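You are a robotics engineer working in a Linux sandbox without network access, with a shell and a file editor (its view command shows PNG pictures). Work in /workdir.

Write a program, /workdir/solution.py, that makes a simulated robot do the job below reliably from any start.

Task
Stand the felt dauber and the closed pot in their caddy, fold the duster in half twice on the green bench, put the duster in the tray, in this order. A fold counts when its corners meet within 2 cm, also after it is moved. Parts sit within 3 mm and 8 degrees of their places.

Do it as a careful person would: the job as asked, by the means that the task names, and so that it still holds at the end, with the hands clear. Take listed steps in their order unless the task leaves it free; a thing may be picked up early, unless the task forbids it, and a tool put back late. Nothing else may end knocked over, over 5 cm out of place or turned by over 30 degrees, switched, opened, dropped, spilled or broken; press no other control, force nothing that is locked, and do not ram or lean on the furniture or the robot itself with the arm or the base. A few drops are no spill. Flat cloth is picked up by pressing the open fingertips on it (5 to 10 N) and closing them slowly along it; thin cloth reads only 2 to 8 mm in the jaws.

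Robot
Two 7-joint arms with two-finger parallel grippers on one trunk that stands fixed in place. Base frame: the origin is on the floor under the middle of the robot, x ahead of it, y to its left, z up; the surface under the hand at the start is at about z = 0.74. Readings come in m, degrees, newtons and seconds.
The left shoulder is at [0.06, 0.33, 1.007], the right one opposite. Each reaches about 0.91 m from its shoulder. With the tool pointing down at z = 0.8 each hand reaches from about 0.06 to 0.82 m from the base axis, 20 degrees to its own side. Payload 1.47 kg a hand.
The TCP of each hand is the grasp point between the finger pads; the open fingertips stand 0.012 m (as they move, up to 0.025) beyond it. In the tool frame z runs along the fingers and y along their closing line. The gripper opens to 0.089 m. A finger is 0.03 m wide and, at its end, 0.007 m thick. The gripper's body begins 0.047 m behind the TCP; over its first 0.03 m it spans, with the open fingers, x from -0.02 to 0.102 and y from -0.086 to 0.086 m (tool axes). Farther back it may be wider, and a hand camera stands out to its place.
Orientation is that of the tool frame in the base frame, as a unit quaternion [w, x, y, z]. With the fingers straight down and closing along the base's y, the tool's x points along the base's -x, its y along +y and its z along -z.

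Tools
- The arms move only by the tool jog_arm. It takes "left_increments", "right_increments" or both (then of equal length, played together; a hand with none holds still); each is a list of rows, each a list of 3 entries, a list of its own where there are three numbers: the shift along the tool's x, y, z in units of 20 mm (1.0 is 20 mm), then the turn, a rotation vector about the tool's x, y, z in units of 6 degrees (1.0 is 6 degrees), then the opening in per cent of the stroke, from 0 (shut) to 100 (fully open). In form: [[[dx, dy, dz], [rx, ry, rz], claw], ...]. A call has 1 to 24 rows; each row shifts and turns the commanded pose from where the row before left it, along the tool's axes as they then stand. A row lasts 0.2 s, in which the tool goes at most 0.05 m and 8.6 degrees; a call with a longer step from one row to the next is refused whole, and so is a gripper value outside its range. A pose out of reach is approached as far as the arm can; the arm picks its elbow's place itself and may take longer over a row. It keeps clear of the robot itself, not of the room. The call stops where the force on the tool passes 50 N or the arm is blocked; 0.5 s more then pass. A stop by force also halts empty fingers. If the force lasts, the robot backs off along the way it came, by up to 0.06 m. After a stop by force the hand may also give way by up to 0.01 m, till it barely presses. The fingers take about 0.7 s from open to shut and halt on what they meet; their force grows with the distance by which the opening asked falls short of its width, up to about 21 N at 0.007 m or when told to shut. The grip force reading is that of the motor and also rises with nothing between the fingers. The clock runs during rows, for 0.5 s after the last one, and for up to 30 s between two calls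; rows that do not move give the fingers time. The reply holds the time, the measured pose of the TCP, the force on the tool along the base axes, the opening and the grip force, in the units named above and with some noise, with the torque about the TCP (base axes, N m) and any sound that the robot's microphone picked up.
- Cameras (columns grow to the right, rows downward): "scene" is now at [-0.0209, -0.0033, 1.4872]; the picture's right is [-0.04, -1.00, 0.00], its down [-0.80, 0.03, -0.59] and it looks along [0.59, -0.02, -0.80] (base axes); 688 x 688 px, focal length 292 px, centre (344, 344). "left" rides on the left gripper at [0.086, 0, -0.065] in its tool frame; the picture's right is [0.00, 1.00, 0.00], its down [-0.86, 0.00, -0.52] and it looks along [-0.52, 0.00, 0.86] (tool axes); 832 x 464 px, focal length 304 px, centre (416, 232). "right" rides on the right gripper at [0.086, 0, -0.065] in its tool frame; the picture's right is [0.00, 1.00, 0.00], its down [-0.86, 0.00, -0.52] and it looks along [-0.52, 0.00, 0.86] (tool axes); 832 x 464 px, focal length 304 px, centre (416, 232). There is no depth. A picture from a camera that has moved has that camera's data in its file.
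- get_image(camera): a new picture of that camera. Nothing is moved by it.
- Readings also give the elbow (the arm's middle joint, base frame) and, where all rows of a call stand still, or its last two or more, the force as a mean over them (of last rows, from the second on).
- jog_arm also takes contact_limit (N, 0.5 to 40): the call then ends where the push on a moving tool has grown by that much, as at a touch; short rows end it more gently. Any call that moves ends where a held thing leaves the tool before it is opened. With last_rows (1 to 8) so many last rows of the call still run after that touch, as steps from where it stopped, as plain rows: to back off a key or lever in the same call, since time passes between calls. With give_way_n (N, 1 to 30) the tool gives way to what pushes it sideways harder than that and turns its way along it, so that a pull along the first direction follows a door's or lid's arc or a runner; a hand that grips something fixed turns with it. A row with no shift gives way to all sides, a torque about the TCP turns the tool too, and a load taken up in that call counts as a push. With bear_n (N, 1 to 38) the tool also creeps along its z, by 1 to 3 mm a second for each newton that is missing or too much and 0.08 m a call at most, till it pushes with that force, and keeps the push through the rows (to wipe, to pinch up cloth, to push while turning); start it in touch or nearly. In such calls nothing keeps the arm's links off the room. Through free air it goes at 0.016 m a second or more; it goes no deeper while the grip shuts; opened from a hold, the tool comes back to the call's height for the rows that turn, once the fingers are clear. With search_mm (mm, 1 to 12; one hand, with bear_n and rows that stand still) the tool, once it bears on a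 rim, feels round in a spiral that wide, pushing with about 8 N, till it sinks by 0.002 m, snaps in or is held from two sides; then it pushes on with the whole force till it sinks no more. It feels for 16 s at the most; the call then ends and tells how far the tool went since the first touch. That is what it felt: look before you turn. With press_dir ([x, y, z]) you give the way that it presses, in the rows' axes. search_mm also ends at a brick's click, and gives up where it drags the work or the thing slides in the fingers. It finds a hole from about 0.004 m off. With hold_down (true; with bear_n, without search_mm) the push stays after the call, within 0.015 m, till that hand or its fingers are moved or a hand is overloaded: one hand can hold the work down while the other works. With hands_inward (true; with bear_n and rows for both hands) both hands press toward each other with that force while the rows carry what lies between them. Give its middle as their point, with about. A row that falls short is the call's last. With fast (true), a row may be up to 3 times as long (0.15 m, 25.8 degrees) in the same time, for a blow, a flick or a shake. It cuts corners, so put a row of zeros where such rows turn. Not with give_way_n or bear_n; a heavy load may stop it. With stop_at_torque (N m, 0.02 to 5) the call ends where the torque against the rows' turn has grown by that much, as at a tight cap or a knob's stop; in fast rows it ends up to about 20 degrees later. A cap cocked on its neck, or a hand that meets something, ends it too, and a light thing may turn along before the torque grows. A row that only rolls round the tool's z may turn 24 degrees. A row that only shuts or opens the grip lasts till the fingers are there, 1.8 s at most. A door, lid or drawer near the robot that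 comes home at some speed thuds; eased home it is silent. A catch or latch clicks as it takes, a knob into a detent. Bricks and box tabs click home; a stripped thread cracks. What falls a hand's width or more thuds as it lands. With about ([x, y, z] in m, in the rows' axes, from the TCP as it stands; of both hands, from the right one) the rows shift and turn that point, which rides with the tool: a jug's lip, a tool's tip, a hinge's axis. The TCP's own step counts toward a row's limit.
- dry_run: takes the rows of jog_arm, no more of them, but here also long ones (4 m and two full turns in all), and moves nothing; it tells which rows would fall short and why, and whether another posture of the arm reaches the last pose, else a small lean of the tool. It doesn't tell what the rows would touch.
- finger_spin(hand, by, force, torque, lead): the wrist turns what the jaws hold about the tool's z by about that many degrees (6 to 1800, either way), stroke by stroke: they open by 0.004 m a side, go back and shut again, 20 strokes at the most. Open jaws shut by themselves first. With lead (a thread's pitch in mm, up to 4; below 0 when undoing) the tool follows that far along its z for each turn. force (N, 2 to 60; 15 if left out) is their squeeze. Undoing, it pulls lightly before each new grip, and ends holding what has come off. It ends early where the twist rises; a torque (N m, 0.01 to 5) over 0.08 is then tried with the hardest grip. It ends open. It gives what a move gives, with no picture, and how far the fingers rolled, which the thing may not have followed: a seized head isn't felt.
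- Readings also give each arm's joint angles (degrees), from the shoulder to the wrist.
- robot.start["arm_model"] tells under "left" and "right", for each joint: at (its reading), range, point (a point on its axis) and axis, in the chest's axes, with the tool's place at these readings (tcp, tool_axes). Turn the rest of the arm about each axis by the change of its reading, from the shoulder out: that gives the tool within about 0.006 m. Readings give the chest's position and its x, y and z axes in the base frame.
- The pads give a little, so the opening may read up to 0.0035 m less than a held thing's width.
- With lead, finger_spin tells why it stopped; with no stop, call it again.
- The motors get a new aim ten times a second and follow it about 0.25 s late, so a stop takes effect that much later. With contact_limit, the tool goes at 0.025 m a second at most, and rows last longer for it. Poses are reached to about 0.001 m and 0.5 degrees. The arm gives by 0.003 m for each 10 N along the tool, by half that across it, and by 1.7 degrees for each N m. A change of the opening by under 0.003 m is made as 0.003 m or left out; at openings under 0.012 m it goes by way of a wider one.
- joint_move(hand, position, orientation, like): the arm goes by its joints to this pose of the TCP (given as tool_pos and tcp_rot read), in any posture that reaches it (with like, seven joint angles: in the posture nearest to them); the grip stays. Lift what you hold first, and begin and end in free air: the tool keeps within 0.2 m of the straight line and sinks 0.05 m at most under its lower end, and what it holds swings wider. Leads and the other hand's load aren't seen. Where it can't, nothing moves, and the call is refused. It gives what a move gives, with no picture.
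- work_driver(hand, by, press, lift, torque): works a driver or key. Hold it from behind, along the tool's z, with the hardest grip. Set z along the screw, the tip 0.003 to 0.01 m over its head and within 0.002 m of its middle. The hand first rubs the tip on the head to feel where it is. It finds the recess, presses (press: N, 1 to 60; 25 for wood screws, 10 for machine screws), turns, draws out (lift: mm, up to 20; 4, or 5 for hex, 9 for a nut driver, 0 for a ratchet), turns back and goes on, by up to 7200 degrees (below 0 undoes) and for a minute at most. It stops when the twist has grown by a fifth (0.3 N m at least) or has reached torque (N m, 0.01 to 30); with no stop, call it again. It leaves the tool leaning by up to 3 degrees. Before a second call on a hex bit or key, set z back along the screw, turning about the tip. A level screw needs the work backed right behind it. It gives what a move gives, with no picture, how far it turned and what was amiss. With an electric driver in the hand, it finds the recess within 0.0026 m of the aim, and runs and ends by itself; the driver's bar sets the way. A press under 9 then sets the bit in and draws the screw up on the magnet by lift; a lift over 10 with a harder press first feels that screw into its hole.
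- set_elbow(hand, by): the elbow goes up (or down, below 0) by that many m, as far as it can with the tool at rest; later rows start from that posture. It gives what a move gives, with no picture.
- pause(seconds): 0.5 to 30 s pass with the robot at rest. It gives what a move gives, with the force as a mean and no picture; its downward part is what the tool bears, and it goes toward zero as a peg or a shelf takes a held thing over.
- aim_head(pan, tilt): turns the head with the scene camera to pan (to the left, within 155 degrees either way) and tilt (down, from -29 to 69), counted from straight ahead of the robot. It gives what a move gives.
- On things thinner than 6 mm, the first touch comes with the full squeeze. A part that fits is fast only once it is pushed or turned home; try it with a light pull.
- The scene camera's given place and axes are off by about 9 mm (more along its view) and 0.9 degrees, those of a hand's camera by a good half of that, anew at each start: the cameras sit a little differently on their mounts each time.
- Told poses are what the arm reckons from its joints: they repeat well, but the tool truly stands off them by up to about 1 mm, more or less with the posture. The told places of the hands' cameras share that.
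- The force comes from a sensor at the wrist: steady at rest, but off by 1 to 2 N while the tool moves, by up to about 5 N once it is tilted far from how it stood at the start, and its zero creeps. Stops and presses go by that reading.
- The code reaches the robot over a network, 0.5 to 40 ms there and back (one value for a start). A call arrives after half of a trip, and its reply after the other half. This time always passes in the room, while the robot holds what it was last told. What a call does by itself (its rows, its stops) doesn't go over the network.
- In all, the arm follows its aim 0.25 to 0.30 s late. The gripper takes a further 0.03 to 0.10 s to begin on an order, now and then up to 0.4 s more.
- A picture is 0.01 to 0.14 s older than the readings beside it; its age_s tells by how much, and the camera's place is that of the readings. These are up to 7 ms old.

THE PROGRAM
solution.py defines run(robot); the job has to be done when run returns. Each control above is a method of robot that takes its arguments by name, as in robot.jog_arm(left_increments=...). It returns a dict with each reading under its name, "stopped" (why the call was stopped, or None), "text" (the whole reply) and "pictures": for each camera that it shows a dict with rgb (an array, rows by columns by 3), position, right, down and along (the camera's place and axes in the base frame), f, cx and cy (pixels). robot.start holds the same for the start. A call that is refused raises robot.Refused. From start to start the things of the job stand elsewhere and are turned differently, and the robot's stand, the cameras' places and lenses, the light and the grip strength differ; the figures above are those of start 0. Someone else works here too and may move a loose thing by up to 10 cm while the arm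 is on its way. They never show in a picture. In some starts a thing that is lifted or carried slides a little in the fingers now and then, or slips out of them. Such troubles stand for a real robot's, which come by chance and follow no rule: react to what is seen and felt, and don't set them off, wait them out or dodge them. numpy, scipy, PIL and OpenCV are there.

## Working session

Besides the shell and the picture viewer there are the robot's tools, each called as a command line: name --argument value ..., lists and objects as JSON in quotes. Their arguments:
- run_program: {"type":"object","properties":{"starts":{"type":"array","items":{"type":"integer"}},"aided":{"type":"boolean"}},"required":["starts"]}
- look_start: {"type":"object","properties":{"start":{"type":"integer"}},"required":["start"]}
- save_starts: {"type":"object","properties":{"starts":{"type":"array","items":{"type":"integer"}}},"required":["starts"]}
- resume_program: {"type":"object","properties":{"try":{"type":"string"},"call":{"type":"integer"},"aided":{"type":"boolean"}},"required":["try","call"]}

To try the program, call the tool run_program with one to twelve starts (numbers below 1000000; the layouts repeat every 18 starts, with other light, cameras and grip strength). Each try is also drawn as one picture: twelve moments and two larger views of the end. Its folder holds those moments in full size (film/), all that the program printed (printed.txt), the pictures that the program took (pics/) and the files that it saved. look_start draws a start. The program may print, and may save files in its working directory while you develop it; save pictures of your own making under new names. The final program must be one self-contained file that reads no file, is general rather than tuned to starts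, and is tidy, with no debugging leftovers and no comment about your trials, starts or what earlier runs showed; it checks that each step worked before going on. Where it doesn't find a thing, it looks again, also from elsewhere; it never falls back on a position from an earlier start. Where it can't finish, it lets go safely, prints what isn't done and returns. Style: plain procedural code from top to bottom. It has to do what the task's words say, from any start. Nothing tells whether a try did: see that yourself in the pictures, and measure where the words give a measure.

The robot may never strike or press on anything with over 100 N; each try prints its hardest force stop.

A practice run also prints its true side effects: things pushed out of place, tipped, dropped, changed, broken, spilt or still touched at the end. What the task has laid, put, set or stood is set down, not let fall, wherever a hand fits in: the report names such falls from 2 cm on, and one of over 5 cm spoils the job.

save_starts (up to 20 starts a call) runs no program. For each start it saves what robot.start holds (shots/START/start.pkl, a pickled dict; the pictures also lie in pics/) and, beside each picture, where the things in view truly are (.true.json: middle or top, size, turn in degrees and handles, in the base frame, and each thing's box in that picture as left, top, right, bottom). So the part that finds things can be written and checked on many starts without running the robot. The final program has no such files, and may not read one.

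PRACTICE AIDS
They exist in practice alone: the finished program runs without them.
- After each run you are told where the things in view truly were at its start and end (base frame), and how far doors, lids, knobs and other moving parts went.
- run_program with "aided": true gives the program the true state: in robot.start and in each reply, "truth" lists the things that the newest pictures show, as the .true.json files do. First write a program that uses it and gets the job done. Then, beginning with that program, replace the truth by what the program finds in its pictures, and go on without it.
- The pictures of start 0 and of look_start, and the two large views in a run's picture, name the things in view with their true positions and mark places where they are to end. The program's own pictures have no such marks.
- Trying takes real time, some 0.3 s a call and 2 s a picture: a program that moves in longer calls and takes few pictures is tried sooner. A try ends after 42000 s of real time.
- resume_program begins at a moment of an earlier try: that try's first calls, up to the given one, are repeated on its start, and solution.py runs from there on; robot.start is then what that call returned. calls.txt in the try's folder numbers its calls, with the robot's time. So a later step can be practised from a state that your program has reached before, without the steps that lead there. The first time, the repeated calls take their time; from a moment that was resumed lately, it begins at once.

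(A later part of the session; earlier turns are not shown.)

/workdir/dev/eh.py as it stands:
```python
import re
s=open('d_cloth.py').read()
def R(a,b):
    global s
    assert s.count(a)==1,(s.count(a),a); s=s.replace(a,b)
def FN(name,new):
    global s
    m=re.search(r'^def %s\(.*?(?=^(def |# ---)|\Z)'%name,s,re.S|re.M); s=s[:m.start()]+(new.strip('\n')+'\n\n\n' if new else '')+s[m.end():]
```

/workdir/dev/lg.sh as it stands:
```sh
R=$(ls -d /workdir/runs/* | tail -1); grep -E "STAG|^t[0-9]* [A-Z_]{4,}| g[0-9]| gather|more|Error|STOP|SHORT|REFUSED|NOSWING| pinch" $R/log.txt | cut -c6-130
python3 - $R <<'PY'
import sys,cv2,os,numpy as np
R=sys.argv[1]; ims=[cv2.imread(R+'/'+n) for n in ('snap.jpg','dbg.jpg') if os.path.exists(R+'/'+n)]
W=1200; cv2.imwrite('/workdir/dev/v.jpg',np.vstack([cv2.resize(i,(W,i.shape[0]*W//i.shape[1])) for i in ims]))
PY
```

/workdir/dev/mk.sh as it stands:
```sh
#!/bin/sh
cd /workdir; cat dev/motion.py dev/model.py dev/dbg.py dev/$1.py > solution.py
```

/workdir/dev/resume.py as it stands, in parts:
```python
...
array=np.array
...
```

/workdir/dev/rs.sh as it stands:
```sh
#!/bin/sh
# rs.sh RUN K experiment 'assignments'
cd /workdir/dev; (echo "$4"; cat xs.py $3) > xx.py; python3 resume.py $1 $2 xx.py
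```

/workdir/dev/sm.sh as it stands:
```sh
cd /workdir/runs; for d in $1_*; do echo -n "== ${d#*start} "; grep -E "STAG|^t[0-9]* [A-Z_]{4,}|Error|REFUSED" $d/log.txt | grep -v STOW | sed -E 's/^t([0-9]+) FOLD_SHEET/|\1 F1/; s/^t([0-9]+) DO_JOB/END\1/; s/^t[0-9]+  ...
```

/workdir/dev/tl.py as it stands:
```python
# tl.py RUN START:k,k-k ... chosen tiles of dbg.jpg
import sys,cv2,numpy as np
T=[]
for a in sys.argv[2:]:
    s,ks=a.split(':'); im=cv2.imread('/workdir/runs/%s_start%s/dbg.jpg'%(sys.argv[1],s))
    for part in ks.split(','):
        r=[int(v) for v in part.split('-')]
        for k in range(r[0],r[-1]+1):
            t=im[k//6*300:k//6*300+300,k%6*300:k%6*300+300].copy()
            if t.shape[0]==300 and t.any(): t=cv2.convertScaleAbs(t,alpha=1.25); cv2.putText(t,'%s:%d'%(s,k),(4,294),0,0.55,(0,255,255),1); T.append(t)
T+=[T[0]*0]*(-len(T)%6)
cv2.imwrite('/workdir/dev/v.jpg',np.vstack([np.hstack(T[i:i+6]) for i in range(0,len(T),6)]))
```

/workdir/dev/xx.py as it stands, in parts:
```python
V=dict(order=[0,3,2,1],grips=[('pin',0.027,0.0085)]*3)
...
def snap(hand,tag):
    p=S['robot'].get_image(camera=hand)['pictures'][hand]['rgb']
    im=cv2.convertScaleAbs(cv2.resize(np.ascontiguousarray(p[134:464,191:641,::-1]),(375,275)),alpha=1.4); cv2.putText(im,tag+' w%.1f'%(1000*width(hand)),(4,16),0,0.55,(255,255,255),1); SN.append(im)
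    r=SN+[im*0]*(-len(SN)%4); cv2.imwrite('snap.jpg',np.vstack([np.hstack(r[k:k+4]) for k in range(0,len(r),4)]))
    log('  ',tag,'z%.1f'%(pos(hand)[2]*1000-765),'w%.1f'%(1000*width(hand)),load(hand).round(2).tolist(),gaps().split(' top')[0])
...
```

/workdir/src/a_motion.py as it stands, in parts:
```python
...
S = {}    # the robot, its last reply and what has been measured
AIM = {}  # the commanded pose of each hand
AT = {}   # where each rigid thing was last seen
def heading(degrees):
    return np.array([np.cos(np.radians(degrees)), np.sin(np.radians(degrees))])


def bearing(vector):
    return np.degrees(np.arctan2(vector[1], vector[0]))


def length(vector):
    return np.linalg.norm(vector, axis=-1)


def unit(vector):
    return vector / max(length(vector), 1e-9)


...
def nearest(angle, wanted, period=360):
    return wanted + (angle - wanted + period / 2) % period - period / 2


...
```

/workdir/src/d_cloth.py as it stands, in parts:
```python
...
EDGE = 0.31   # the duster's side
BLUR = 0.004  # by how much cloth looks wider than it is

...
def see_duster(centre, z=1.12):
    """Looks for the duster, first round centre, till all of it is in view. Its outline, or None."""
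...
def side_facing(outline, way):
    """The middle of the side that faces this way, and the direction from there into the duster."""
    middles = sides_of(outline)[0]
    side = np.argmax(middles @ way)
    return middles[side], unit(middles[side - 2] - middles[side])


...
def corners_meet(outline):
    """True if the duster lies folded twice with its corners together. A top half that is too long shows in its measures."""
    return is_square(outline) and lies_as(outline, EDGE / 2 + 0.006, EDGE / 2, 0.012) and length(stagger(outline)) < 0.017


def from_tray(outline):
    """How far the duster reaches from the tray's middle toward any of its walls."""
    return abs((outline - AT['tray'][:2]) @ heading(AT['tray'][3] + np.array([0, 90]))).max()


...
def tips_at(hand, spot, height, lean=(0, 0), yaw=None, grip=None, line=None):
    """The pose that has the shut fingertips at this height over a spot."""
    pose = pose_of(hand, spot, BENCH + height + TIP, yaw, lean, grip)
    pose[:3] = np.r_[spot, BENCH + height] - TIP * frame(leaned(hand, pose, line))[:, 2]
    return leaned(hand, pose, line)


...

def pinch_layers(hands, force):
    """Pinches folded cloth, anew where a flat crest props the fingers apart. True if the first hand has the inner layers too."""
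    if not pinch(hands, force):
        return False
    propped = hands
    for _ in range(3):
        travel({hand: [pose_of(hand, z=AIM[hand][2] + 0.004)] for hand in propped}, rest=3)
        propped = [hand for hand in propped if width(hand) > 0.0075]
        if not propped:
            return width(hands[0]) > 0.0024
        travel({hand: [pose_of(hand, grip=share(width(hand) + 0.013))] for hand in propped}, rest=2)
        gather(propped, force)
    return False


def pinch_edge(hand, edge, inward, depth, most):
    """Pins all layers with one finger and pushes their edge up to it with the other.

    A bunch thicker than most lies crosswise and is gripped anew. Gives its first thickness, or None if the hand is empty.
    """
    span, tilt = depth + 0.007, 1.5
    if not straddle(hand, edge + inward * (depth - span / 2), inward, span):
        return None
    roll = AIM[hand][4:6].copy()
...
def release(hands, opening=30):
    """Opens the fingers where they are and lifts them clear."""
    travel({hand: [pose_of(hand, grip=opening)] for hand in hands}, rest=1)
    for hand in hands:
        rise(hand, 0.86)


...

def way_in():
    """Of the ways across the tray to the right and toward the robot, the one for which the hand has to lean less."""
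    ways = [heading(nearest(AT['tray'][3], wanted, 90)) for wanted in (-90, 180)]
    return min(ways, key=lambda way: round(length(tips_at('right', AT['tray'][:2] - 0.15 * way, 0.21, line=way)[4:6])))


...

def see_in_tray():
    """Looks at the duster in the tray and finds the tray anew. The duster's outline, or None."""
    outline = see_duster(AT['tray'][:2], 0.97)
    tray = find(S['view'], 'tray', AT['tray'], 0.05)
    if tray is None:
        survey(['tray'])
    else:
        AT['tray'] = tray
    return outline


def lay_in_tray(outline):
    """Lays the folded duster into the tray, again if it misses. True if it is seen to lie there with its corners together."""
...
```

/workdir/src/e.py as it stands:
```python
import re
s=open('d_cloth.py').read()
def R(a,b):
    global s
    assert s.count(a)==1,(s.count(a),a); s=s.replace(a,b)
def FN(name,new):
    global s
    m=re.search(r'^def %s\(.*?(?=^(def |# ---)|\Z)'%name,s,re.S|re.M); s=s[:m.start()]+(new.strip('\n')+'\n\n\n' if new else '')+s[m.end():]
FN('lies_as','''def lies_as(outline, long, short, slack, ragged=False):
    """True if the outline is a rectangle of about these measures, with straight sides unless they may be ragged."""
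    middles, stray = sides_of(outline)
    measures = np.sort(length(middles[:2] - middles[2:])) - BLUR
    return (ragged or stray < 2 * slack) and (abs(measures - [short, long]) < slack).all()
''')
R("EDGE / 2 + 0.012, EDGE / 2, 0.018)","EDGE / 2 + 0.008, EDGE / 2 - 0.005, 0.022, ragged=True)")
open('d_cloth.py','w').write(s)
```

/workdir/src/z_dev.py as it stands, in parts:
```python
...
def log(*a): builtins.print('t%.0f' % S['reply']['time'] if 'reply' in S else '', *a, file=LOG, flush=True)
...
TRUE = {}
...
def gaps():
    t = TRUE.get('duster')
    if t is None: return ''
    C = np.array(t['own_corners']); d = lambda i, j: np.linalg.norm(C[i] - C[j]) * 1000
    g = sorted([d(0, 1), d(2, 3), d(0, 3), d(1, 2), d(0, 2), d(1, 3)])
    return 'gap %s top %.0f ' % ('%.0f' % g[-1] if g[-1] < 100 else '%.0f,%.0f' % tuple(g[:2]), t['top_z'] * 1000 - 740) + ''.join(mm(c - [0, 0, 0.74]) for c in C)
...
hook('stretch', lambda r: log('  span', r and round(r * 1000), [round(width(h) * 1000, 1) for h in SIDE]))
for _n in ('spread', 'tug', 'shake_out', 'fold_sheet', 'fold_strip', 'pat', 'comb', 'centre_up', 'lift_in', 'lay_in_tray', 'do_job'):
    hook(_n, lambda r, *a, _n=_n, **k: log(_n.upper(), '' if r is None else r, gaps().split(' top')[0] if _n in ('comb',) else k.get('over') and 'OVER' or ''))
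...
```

View /workdir/dev/v.jpg

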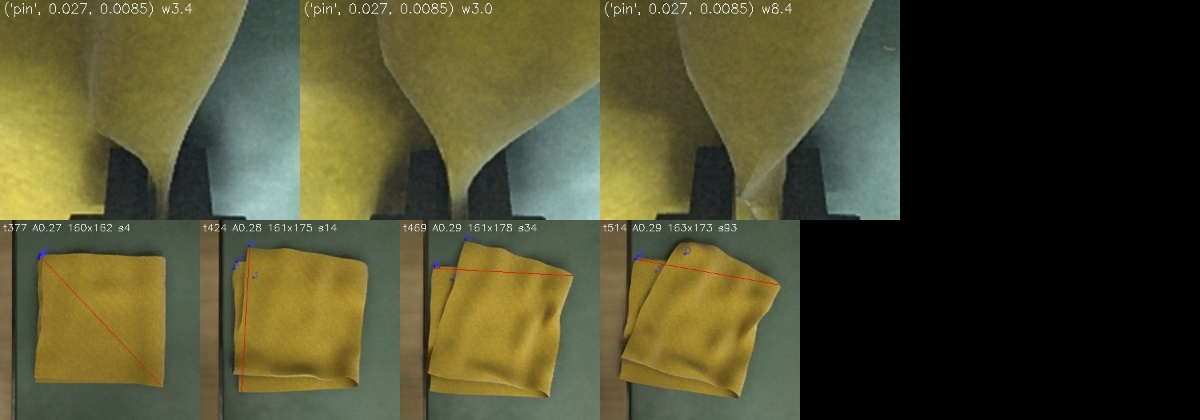

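```bash
cd /workdir/runs; f=$(ls 101_*/solution.py | head -1); awk '/^def (lift_in|lay_in_tray|draw_in|slide|way_in)/{p=1} /^def (see_in|begin|smooth)|^# ---/{p=0} p' $f | grep -v '^$' | cut -c1-190 | head -60; for r in 087 101; do for d in ${r}_*; do echo "$r ${d##*t}: $(awk '/FOLD_STRIP/{p=1} p' $d/log.txt | grep -E ' T A0.2|EDGE|LIFT|SLIDE|SMOOTH|PAT|DRAW|pinch' | head -14 | sed -E 's/^t[0-9]+ +//; s/T A0.2. [^g]*gap ([0-9,]+).*/g\1/; s/T A0.2.*/g?/; s/pinch True//' | tr '\n' ' ' | cut -c1-150)"; done; done
```

```text
def slide(outline, goal, way):
    """Slides the folded duster to a goal under the fingertips, turning its last crease to face this way."""
    middle, turn = sides_of(outline)[0].mean(0), nearest(bearing(way) - bearing(-side_facing(outline, S['crease'])[1]), 0)
    hand = min(SIDE, key=lambda hand: strain(hand, middle) + strain(hand, goal))
    if straddle(hand, middle, heading(bearing(goal - shoulder(hand)[:2]) + 90 - turn), 0.05):
        touch([hand])
        travel({hand: [AIM[hand]] * 2 + [leaned(hand, pose_of(hand, goal, yaw=AIM[hand][3] + turn, lean=(0, 0)))]}, 0.018, bear_n=5)
        S['crease'] = way
    rise(hand, 0.86)
def closed_corner(outline):
    """The corner where the two creases meet, and the direction in which it points."""
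    outward = -unit(side_facing(outline, S['crease'])[1] + side_facing(outline, -left_of(S['crease']))[1])
    middle = sides_of(outline)[0].mean(0)
    return middle + outward * ((outline - middle) @ outward).max(), outward
def draw_in(outline, middles, ways):
    """Takes the folded duster by its closed corner, where all layers hang together, and draws it low over the rim."""
    corner, outward = closed_corner(outline)
    if not pinch_edge('right', corner, -outward, 0.05, 0.02):
        return
    fading = np.linspace(1, 0, len(ways))
    spots = middles + 0.068 * ways
    spots += fading[:, None] * (AIM['right'][:2] - spots[0])
    yaws = AIM['right'][3] + nearest(bearing(ways.T) - bearing(outward), 0)
    yaws += fading * (AIM['right'][3] - yaws[0])
    heights = np.interp(length(spots - spots[-1]), [0, 0.04, 0.1], [0.022, 0.045, 0.06])
    travel({'right': [tips_at('right', spots[0], 0.02)] + [tips_at('right', spot, height, yaw=yaw) for spot, height, yaw in zip(spots, heights, yaws)]}, 0.015)
    if length(AIM['right'][:2] - spots[-1]) < 0.02:
        for s, height in ((0.008, 0.022), (0.01, 0.036), (0.035, 0.045)):
            travel({'right': [tips_at('right', spots[-1] + s * ways[-1], height, grip=40)]}, 0.015, rest=2)
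    release(['right'], 40)
    S['crease'] = heading(bearing(ways[-1]) + 45)
def lay_in_tray(outline):
    """Brings the folded duster into the tray. True if it is seen to lie there with its corners together."""
    plan = min(((side, turn) for turn in range(0, 81, 4) for side in (-1, 1)), key=toil)
    for _ in range(10):
        if outline is None or not 0.2 < cover(outline) < 0.33:
            return False
        middles, ways = route(*plan)
        middle, outward = sides_of(outline)[0].mean(0), closed_corner(outline)[1]
        if from_tray(outline) < 0.1:
            break
        if length(middle - middles[-1]) < 0.045:
            slide(outline, middles[-1], heading(nearest(AT['tray'][3], bearing(S['crease']), 90)))
            outline = see_both(middles[-1])
        elif length(middle - middles[-1]) < 0.2 or length(middle - middles[0]) < 0.012 and outward @ ways[0] > 0.99:
            draw_in(outline, middles, ways)
            outline = see_both(middles[-1])
        else:
            slide(outline, middles[0], heading(bearing(ways[0]) + 45))
            outline = see_both(middles[0])
    creases = [S['crease'], -left_of(S['crease'])]
    for strokes in range(4):
        if not is_square(outline) or from_tray(outline) > 0.115:
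            return False
        if strokes == 3 or length(stagger(outline)) < 0.016:
            break
        worse = np.argmax(stagger(outline))
        smooth(outline, creases[worse], creases[1 - worse])
        outline = see_both(AT['tray'][:2])
    return length(stagger(outline)) < 0.022
087 85: g? pinch False [0.0, 5.7] g? pinch False [0.0, 6.5] g? 
087 86: g11 PAT  gap 8 g8 SLIDE   g9 pinch_edge True d50 w2.4>2.4 gap 8 DRAW_IN   g13 
087 87: g21 PAT  gap 18 g18 SLIDE   g16 pinch_edge True d50 w2.4>2.4 gap 16 DRAW_IN   g20 SMOOTH   g13 SMOOTH   g12 SMOOTH   g15 
087 88: g14 PAT  gap 11 g11 SLIDE   g11 pinch_edge True d50 w2.5>2.5 gap 11 DRAW_IN   g15 SLIDE   g18 
087 89: pinch_edge True d42 w6.4>6.4 gap 7,21 g27 PAT  gap 27 g27 SLIDE   g27 pinch_edge True d50 w3.2>3.2 gap 27 DRAW_IN   SLIDE   SMOOTH   SMOOTH   g18 
087 90: g20 PAT  gap 11 g11 SLIDE   g13 pinch_edge True d50 w2.5>2.5 gap 13 DRAW_IN   g? SLIDE   g? g?  [4.5] g? 
087 91: g16 PAT  gap 18 g18 SLIDE   g18 pinch_edge True d50 w2.7>2.7 gap 16 DRAW_IN   g53 SLIDE   SMOOTH   g48 SMOOTH   g40 SMOOTH   
087 92: g16 PAT  gap 16 g16 SLIDE   g16 pinch_edge True d50 w3.2>3.2 gap 15 DRAW_IN   g22 SLIDE   g22 
087 93: g25 PAT  gap 12 g12 SLIDE   g12 pinch_edge True d50 w2.4>2.4 gap 13 DRAW_IN   g12 SLIDE   g19 SMOOTH   g19 
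087 94: g52 PAT  gap 53 g53 SLIDE   g52 pinch_edge True d50 w3.2>3.2 gap 52 DRAW_IN   g13 
087 96: g11 PAT  gap 12 g12 SLIDE   g13 pinch_edge True d50 w6.0>6.0 gap 11 DRAW_IN   g12 
087 98: g70 PAT  gap 18 g18  [5.6]  [5.6]  [5.2] 
101 108: g63 PAT  gap 80 g? g? pinch False [0.0, 2.6] g? g? pinch False [0.0, 4.5] g? g? g?  [6.1]  [6.1]  [1.9] 
101 109: g46 PAT  gap 50 g50 SLIDE   g50 pinch_edge True d50 w6.7>6.7 gap 51 DRAW_IN   g44 
101 110: g9 PAT  gap 9 g9 SLIDE   g28 g28 SLIDE   g29 pinch_edge True d50 w5.6>5.6 gap 27 DRAW_IN   g23 SLIDE   g23 SMOOTH   
101 111: g12 PAT  gap 12 g12 SLIDE   g11 pinch_edge True d50 w3.2>3.2 gap 11 DRAW_IN   g7 
101 112: g17 PAT  gap 13 g13 SLIDE   g16 SLIDE   g14 pinch_edge True d50 w2.7>2.7 gap 17 DRAW_IN   SLIDE   g?  [6.1]  [6.1]  [2.0] 
101 113: g97 PAT  gap 62 g62 g? g?  [8.5]  [6.5]  [4.4] pinch False [2.4, 0.0]  [2.4] 
101 114: pinch_edge True d42 w2.5>2.5 gap 7,31 g31 PAT  gap 17 g17 SLIDE   g17 pinch_edge True d50 w3.1>3.1 gap 17 DRAW_IN   g20 SLIDE   g37 SMOOTH   g31 SMOOT
101 115: g7 PAT  gap 5 g5 SLIDE   g36 SLIDE   g37 pinch_edge True d50 w3.6>3.6 gap 37 DRAW_IN   g29 SMOOTH   g23 SMOOTH   g20 
101 116: g9 PAT  gap 12 g12 SLIDE   g12 pinch_edge True d50 w4.7>4.7 gap 12 DRAW_IN   g17 SLIDE   g17 
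101 117: g46 PAT  gap 33 g33 SLIDE   g33 pinch_edge True d50 w2.9>2.9 gap 31 DRAW_IN   g34 SMOOTH   g33 SMOOTH   g34 SMOOTH   g34 
101 118: 
101 124: g12 PAT  gap 10 g10 SLIDE   g11 pinch_edge True d50 w2.4>2.4 gap 10 DRAW_IN   g20 SLIDE   g25 SMOOTH   g24 SMOOTH   g25 
```

```bash
cd /workdir/runs; f=$(ls 101_*/solution.py | head -1); awk '/^def (route|toil|see_both)/{p=1} /^def (slide|see_in|begin|smooth|closed|lay_in|draw)|^# ---/{p=0} p' $f | grep -v '^$' | cut -c1-190; for x in 087_start89 087_start90 087_start91 101_start110 101_start112 101_start115 101_start124 101_start114; do awk -v x=$x '/ T A/{n++} /FOLD_STRIP/{if(!a)a=n} /DRAW_IN/{if(!b)b=n} /SLIDE/{s=s" "n} END{print x,a,b,"slides",s}' $x/log.txt; done
```

```text
def route(side, turn):
    """A way into the tray for the folded duster, closed corner first: the places of its middle and the directions of its diagonal.
    It follows one of the tray's diagonals, but starts out turned by so many degrees from it.
    """
    ways = heading(nearest(AT['tray'][3], -90, 90) + side * (45 - np.linspace(turn, min(turn, 12), 9))).T
    left_to_go = np.interp(turn, (0, 20), (0.29, 0.268)) / 8 * (np.cumsum(ways[::-1], 0)[::-1] - ways[-1])
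    return AT['tray'][:2] - left_to_go + 0.035 * (ways - ways[-1]), ways
def toil(plan):
    """How poor a route is: for its turn, for being hard to reach and for passing close to the caddy."""
    middles, ways = route(*plan)
    flanks = np.vstack([middles + aside * left_of(ways.T).T for aside in (-0.112, -0.08, 0.08, 0.112)])
    room = min(length(flanks - AT[name][:2]).min() for name in ('lid', 'dauber'))
    grips = middles + 0.062 * ways
    leans = [strain('right', grips[0], left_of(ways[0])) - 18, strain('right', grips[3]) - 27, min(strain(hand, middles[0]) for hand in SIDE) - 16]
    return plan[1] + 8 * np.maximum(leans, 0).sum() + 4000 * max(0.035 - room, 0)
def see_both(centre):
    """Looks at the duster and finds the tray anew. The duster's outline, or None."""
    outline = see_duster(centre, 0.97)
    tray = find(S['view'], 'tray', AT['tray'], 0.05)
    if tray is None:
        survey(['tray'])
    else:
        AT['tray'] = tray
    return outline
087_start89 7 19 slides  18 20
087_start90 12 15 slides  14 16
087_start91 7 10 slides  9 11
101_start110 6 11 slides  8 10 12
101_start112 10 14 slides  12 13 15
101_start115 5 9 slides  7 8
101_start124 5 8 slides  7 9 26 28
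101_start114 6 15 slides  14 16
```

```bash
cd /workdir/dev; python3 tl.py 087 89:18-20 90:14-16 91:9-11 92:7-9 ; cp v.jpg v1.jpg; python3 tl.py 101 110:7-8 115:6-7 124:7-8 112:13-15 114:14-16; python3 -c "
import cv2,numpy as np
cv2.imwrite('v.jpg',np.vstack([cv2.imread('v1.jpg'),cv2.imread('v.jpg')]))"
```

```text
(no output)
```

View /workdir/dev/v.jpg

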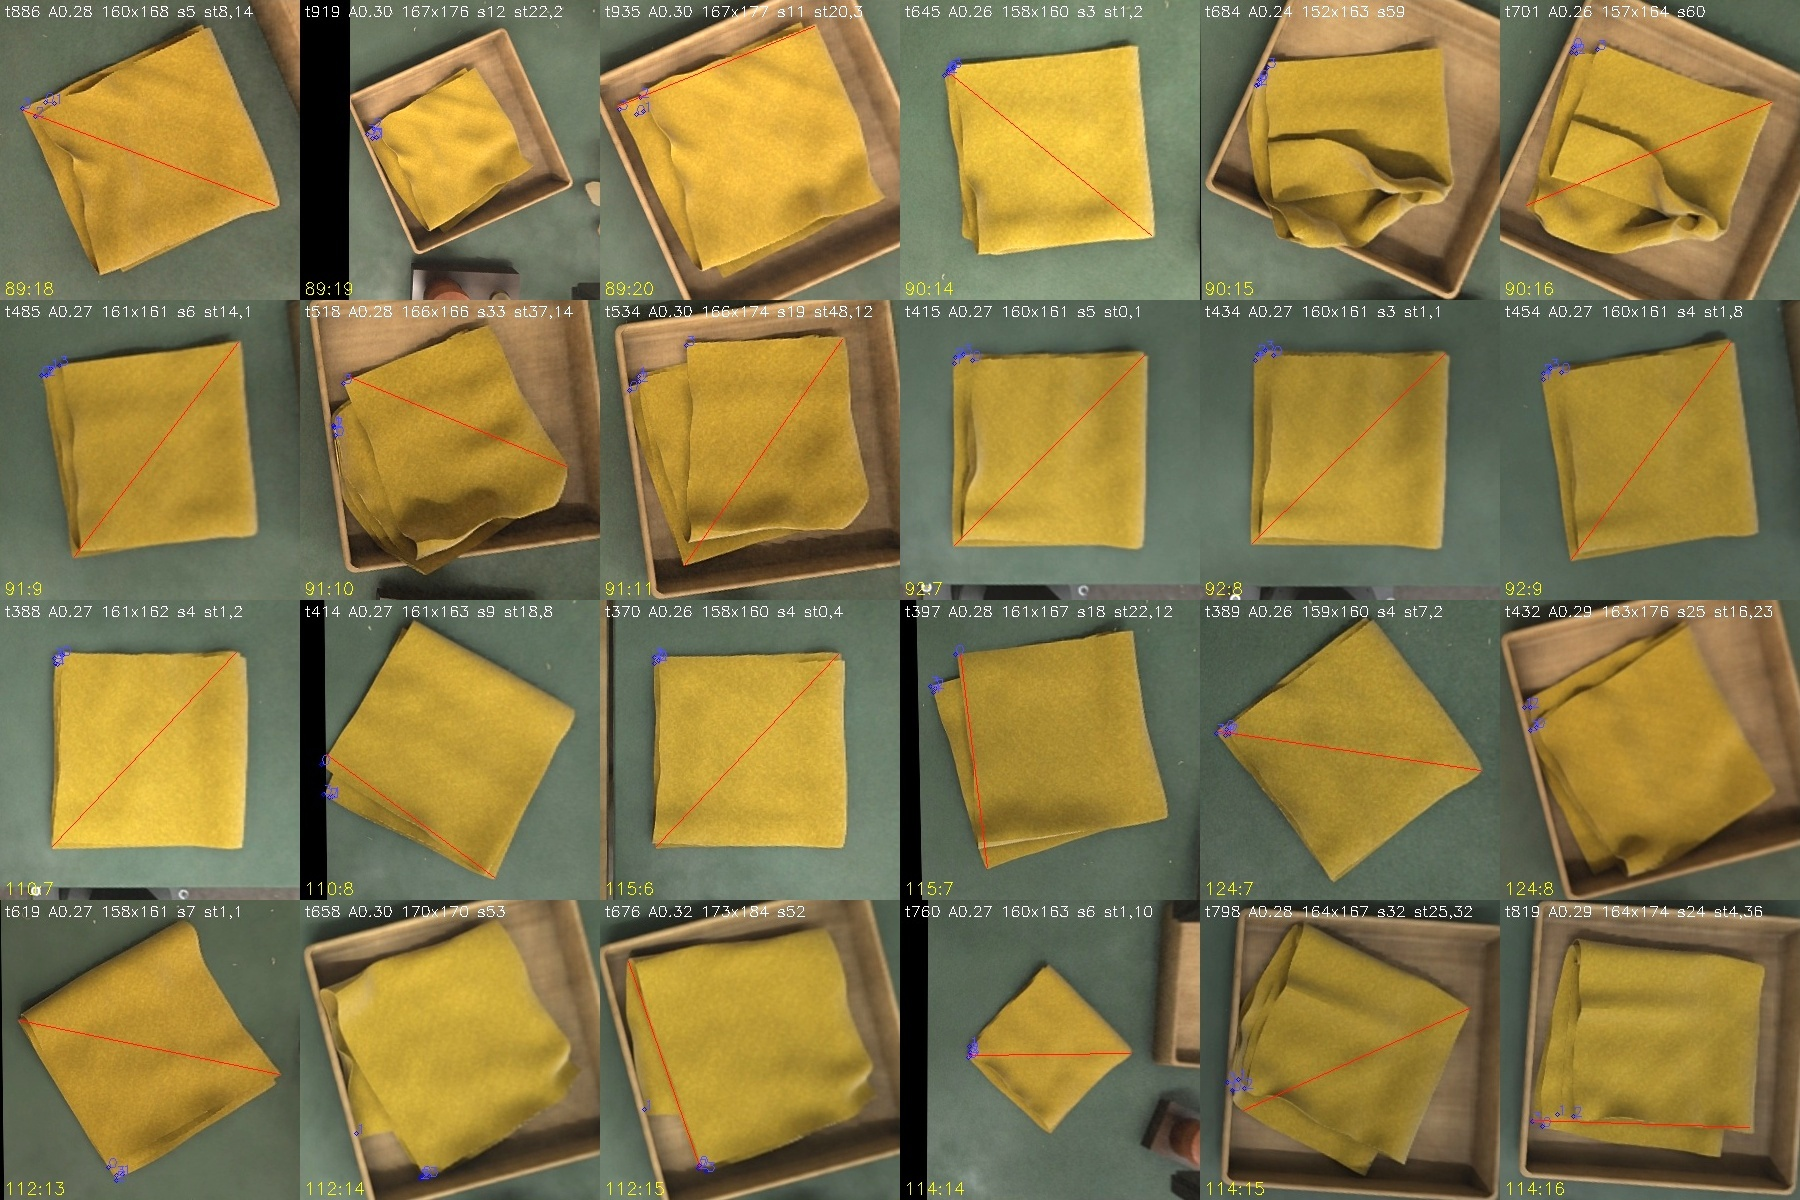

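```bash
cd /workdir/src; cat ../dev/eh.py - > e.py <<'E'
i=s.index("def pinch_layers"); s=s[:i]+s[s.index("def pinch_edge"):]
i=s.index("def way_in"); s=s[:i]+'''def tow_path(start, outward, way, goal):
    """Spots and directions for a hand that tows the duster from start to goal, so that it follows on a smooth curve and ends in line with way."""
    first, last = start - 0.085 * outward, goal - 0.19 * way
    t = np.linspace(0, 1, 17)[:, None]
    curve = (1 - t) ** 3 * first + 3 * t * (1 - t) ** 2 * (first + 0.05 * outward) + 3 * t ** 2 * (1 - t) * (last - 0.09 * way) + t ** 3 * last
    ways = np.vstack([outward, [unit(d) for d in curve[2:] - curve[:-2]], [way] * 7])
    return np.vstack([curve, np.linspace(last, goal - 0.085 * way, 7)[1:]]) + 0.085 * ways, ways


def draw_in(outline):
    """Takes the folded duster by its last crease and tows it low over the rim into the tray. True if it was let go there."""
    edge, inward = side_facing(outline, S['crease'])
    way = heading(nearest(AT['tray'][3], -90, 90))
    if not pinch_edge('right', edge, inward, DEPTH, 0.0085):
        return False
    goal = AT['tray'][:2] + (0.083 - DEPTH) * way
    spots, ways = tow_path(AIM['right'][:2], -inward, way, goal)
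    yaws = AIM['right'][3] + nearest(bearing(ways.T) - bearing(-inward), 0)
    heights = np.minimum(np.interp(length(spots - goal), [0, 0.02, 0.06], [0.014, 0.035, 0.05]), 0.02 + 0.5 * length(spots - spots[0]))
    arrived = travel({'right': [tips_at('right', spot, height, yaw=yaw) for spot, height, yaw in zip(spots, heights, yaws)]}, 0.015)
    S['crease'] = way
    release(['right'], 25)
    return arrived


'''+s[s.index("def see_in_tray"):]
FN('lay_in_tray','''def lay_in_tray(outline):
    """Brings the folded duster into the tray. True if it is seen to lie there with its corners together."""
    if not draw_in(outline):
        return False
    outline = see_in_tray()
    return corners_meet(outline) and from_tray(outline) < 0.1
''')
R("BLUR = 0.004","DEPTH = 0.029\nBLUR = 0.004")
open('d_cloth.py','w').write(s)
E
python3 e.py; sed -i "s/'lift_in', /'draw_in', /" z_dev.py; cd ../dev; cat > x68.py <<'E'
globals().update(V)
def cs(): return np.array(TRUE['duster']['own_corners'])*1000
def sq():
    B=cs(); w=S['crease']; a=-w; b=np.array([-w[1],w[0]]); c=B[:,:2]-B[S['order'][2:],:2].mean(0)
    return gaps().split(' top')[0]+' '+''.join('(%d %d %d)'%(c[i]@a,c[i]@b,B[i,2]-740) for i in S['order'])
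_pe=pinch_edge
def pinch_edge(h,*a):
    r=_pe(h,*a); snap(h,'grip'); log('HELD',sq()); return r
_tv=travel
def travel(ways,*a,**k):
    if len(ways.get('right',[]))>20 and V.get('pics',1):
        p=ways['right']
        for part in (p[:8],p[8:15],p[15:]): r=_tv({'right':part},*a,**k); snap('right','tow')
        return r
    return _tv(ways,*a,**k)
def experiment():
    o=see_duster(S['patch']+[-0.06,0.08],0.97); S['order']=V.get('order') or np.argsort(-cs()[:,2]); log('START',sq())
    lay_in_tray(o); log('AFTER',sq())
E
sh rs.sh 163_start259 7 x68.py "V=dict(order=[0,3,2,1])"
```

```text
['175 374.9 s get_image\n']
```

resume_program --try "163_start259" --call 175 --aided true

```text
start 259: the program ran to its end; ended at 423 s after 32 calls; force stops 0; side effects: none; picture: runs/175_start259/film.png
truly, at the start (base frame, m): caddy middle [0.339, -0.058, 0.748], turned 94.0 degrees; turned pot middle [0.253, -0.005, 0.759], turned 162.0 degrees; turned lid middle [0.343, -0.228, 0.756], turned 124.0 degrees; felt dauber middle [0.246, -0.236, 0.767], turned 8.0 degrees; duster middle [0.428, 0.191, 0.76], its own corners [[0.462, 0.236, 0.741], [0.516, 0.152, 0.756], [0.332, 0.146, 0.741], [0.406, 0.27, 0.742]], 26% lying open; green bench top [0.54, -0.27, 0.74], turned 180.0 degrees; tray top [0.563, -0.161, 0.745], turned -93.0 degrees; maple pillar middle [0.312, -0.323, 0.822], turned -90.0 degrees; vane wheel middle [0.478, -0.38, 0.763], turned -90.0 degrees; maple pillar middle [0.312, -0.371, 0.822], turned -90.0 degrees; maple pillar middle [0.312, -0.419, 0.822], turned -90.0 degrees; tray middle [0.563, -0.161, 0.755], turned -93.0 degrees; maple pillar middle [0.312, -0.467, 0.822], turned -90.0 degrees; red candle middle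 [0.258, -0.323, 0.78], turned -90.0 degrees; red candle middle [0.258, -0.371, 0.78], turned -90.0 degrees; pillar rack middle [0.285, -0.395, 0.752], turned -90.0 degrees
truly, at the end (base frame, m): caddy middle [0.339, -0.058, 0.748], turned 94.0 degrees; turned pot middle [0.253, -0.005, 0.759], turned 162.0 degrees; turned lid middle [0.343, -0.228, 0.756], turned 124.0 degrees; felt dauber middle [0.246, -0.236, 0.767], turned 8.0 degrees; duster middle [0.569, -0.154, 0.748], its own corners [[0.661, -0.107, 0.746], [0.638, -0.078, 0.746], [0.64, -0.079, 0.746], [0.643, -0.079, 0.747]], 27% lying open; green bench top [0.54, -0.27, 0.74], turned 180.0 degrees; tray top [0.563, -0.161, 0.745], turned -93.0 degrees; tray middle [0.563, -0.161, 0.755], turned -93.0 degrees; red tape gun middle [0.404, 0.5, 0.769], turned 0.0 degrees; postal carton right wall middle [0.38, 0.67, 0.744], turned to 2.0 degrees (shut 90.0, open 0.0); postal carton back wall middle [0.38, 0.7, 0.751], turned to 178.0 degrees (shut 90.0, open 0.0); postal carton back top flap middle [0.469, 0.7, 0.751], turned to 0.0 degrees (shut 90.0, open 0.0); postal carton back bottom flap middle [0.291, 0.7, 0.751], turned to 0.0 degrees (shut 90.0, open 0.0); vane wheel middle [0.478, -0.38, 0.763], turned -90.0 degrees; maple pillar middle [0.312, -0.323, 0.822], turned -90.0 degrees; carton leaflet middle [0.749, 0.745, 0.873], turned -90.0 degrees
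truly, parts that move: postal carton right bottom flap turns from 90 (shut) to 0 (open) degrees: -0 at the start, -0 to -0 on the way, -0 at the end; postal carton back bottom flap turns from 90 (shut) to 0 (open) degrees: 0 at the start, 0 to 0 on the way, 0 at the end; postal carton front bottom flap turns from 90 (shut) to 0 (open) degrees: 0 at the start, 0 to 0 on the way, 0 at the end; postal carton right wall turns from 90 (shut) to 0 (open) degrees: 2 at the start, 2 to 2 on the way, 2 at the end; postal carton back wall turns from 90 (shut) to 0 (open) degrees: 178 at the start, 178 to 178 on the way, 178 at the end; postal carton back top flap turns from 90 (shut) to 0 (open) degrees: 0 at the start, 0 to 0 on the way, 0 at the end
```

```bash
cd /workdir/dev; sh lg.sh
```

```text
START gap 7 (-4 4 3)(-2 4 2)(0 1 1)(0 -1 1)
EDGE29 9.5>3.0
HELD gap 26 (-21 14 1)(-1 4 3)(0 1 1)(0 -1 1)
DRAW_IN True 
STAG 30 (-19 24) gap 37
LAY_IN_TRAY False 
AFTER gap 37 (-27 23 6)(0 4 7)(0 1 6)(0 -1 6)
```

View /workdir/dev/v.jpg

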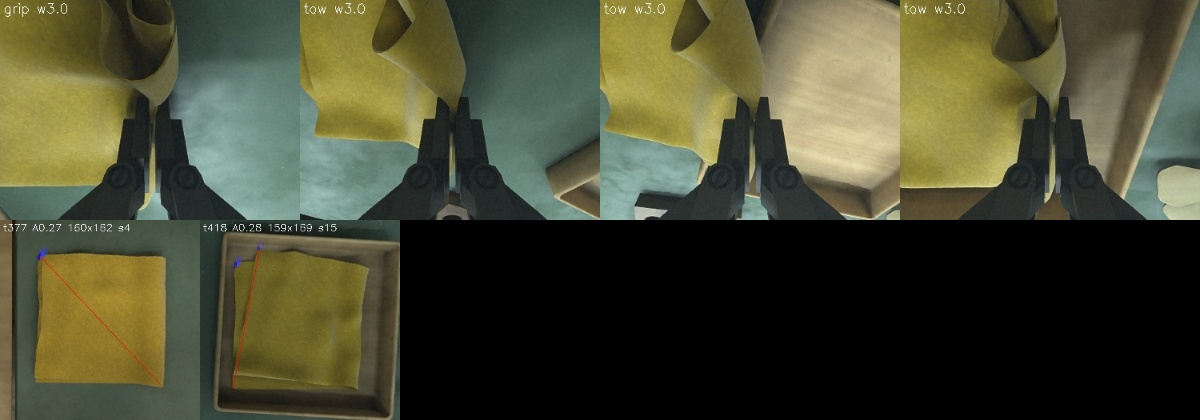

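```bash
cd /workdir/src; ls -la; wc -l *.py; cat mk.sh; ls ../dev | head -150
```

```text
total 88
drwxr-xr-x  2 agent agent  4096 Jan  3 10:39 .
drwxr-xr-x 23 agent agent  4096 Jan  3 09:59 ..
-rw-r--r--  1 agent agent  8461 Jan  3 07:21 a_motion.py
-rw-r--r--  1 agent agent 11716 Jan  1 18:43 b_sight.py
-rw-r--r--  1 agent agent  5735 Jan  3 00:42 c_parts.py
-rw-r--r--  1 agent agent 27565 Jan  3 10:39 d_cloth.py
-rw-r--r--  1 agent agent  2294 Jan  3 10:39 e.py
-rw-r--r--  1 agent agent  2168 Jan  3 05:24 e_main.py
-rwxr-xr-x  1 agent agent   223 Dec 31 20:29 mk.sh
-rw-r--r--  1 agent agent  6950 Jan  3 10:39 z_dev.py
  213 a_motion.py
  226 b_sight.py
  144 c_parts.py
  573 d_cloth.py
   44 e.py
   54 e_main.py
  106 z_dev.py
 1360 total
#!/bin/sh
cd /workdir/src
if [ "$1" = final ]; then cat [a-e]_*.py > ../solution.py; else cat [a-e]_*.py z_*.py $1 > ../solution.py; fi
python3 -m pyflakes ../solution.py 2>/dev/null || python3 -m py_compile ../solution.py
b1.py
b2.py
b3.py
b4.py
b5.py
b6.py
base.py
base_old.py
cal1.py
cal2.py
cal3.py
cal4.py
cal5.py
col1.py
common.py
cr.py
cu.py
cv.py
dbg.py
dd.py
dr.py
dr2.py
dust0.png
dust1.png
e1.py
e10.py
e11.py
e12.py
e13.py
e14.py
e15.py
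e16.py
e17.py
e18.py
e19.py
e2.py
e20.py
e21.py
e3.py
e4.py
e5.py
e6.py
e7.py
e8.py
e9.py
ed.py
eh.py
em.py
em2.py
f1.py
f2.py
f3.py
fc.py
fz.py
geo1.py
geo2.py
gm.py
l.sh
l2.py
lay.py
lg.sh
ln.py
ln2.py
ls.py
mk.sh
model.py
mont.py
motion.py
o2.py
of.py
off.py
rep.py
resume.py
rs.sh
scenes0.png
scenes1.png
sight.py
sj.py
sm.sh
sn.py
sq1.py
sq2.py
sq3.py
sq4.py
sq5.py
t1.py
t2.py
t3.py
t4.py
t5.py
t6.py
t7.py
t8.py
t9.py
tidy.py
tl.py
tm.py
tr.py
two.sh
v.jpg
v.png
v1.jpg
v2.jpg
x1.py
x10.py
x11.py
x12.py
x13.py
x14.py
x15.py
x16.py
x17.py
x18.py
x19.py
x2.py
x20.py
x21.py
x22.py
x23.py
x24.py
x25.py
x26.py
x26b.py
x27.py
x28.py
x29.py
x3.py
x30.py
x31.py
x32.py
x33.py
x34.py
x35.py
x36.py
x37.py
x38.py
x39.py
x4.py
x40.py
x41.py
x42.py
x43.py
x44.py
x45.py
x46.py
x47.py
x48.py
x49.py
x5.py
x50.py
```

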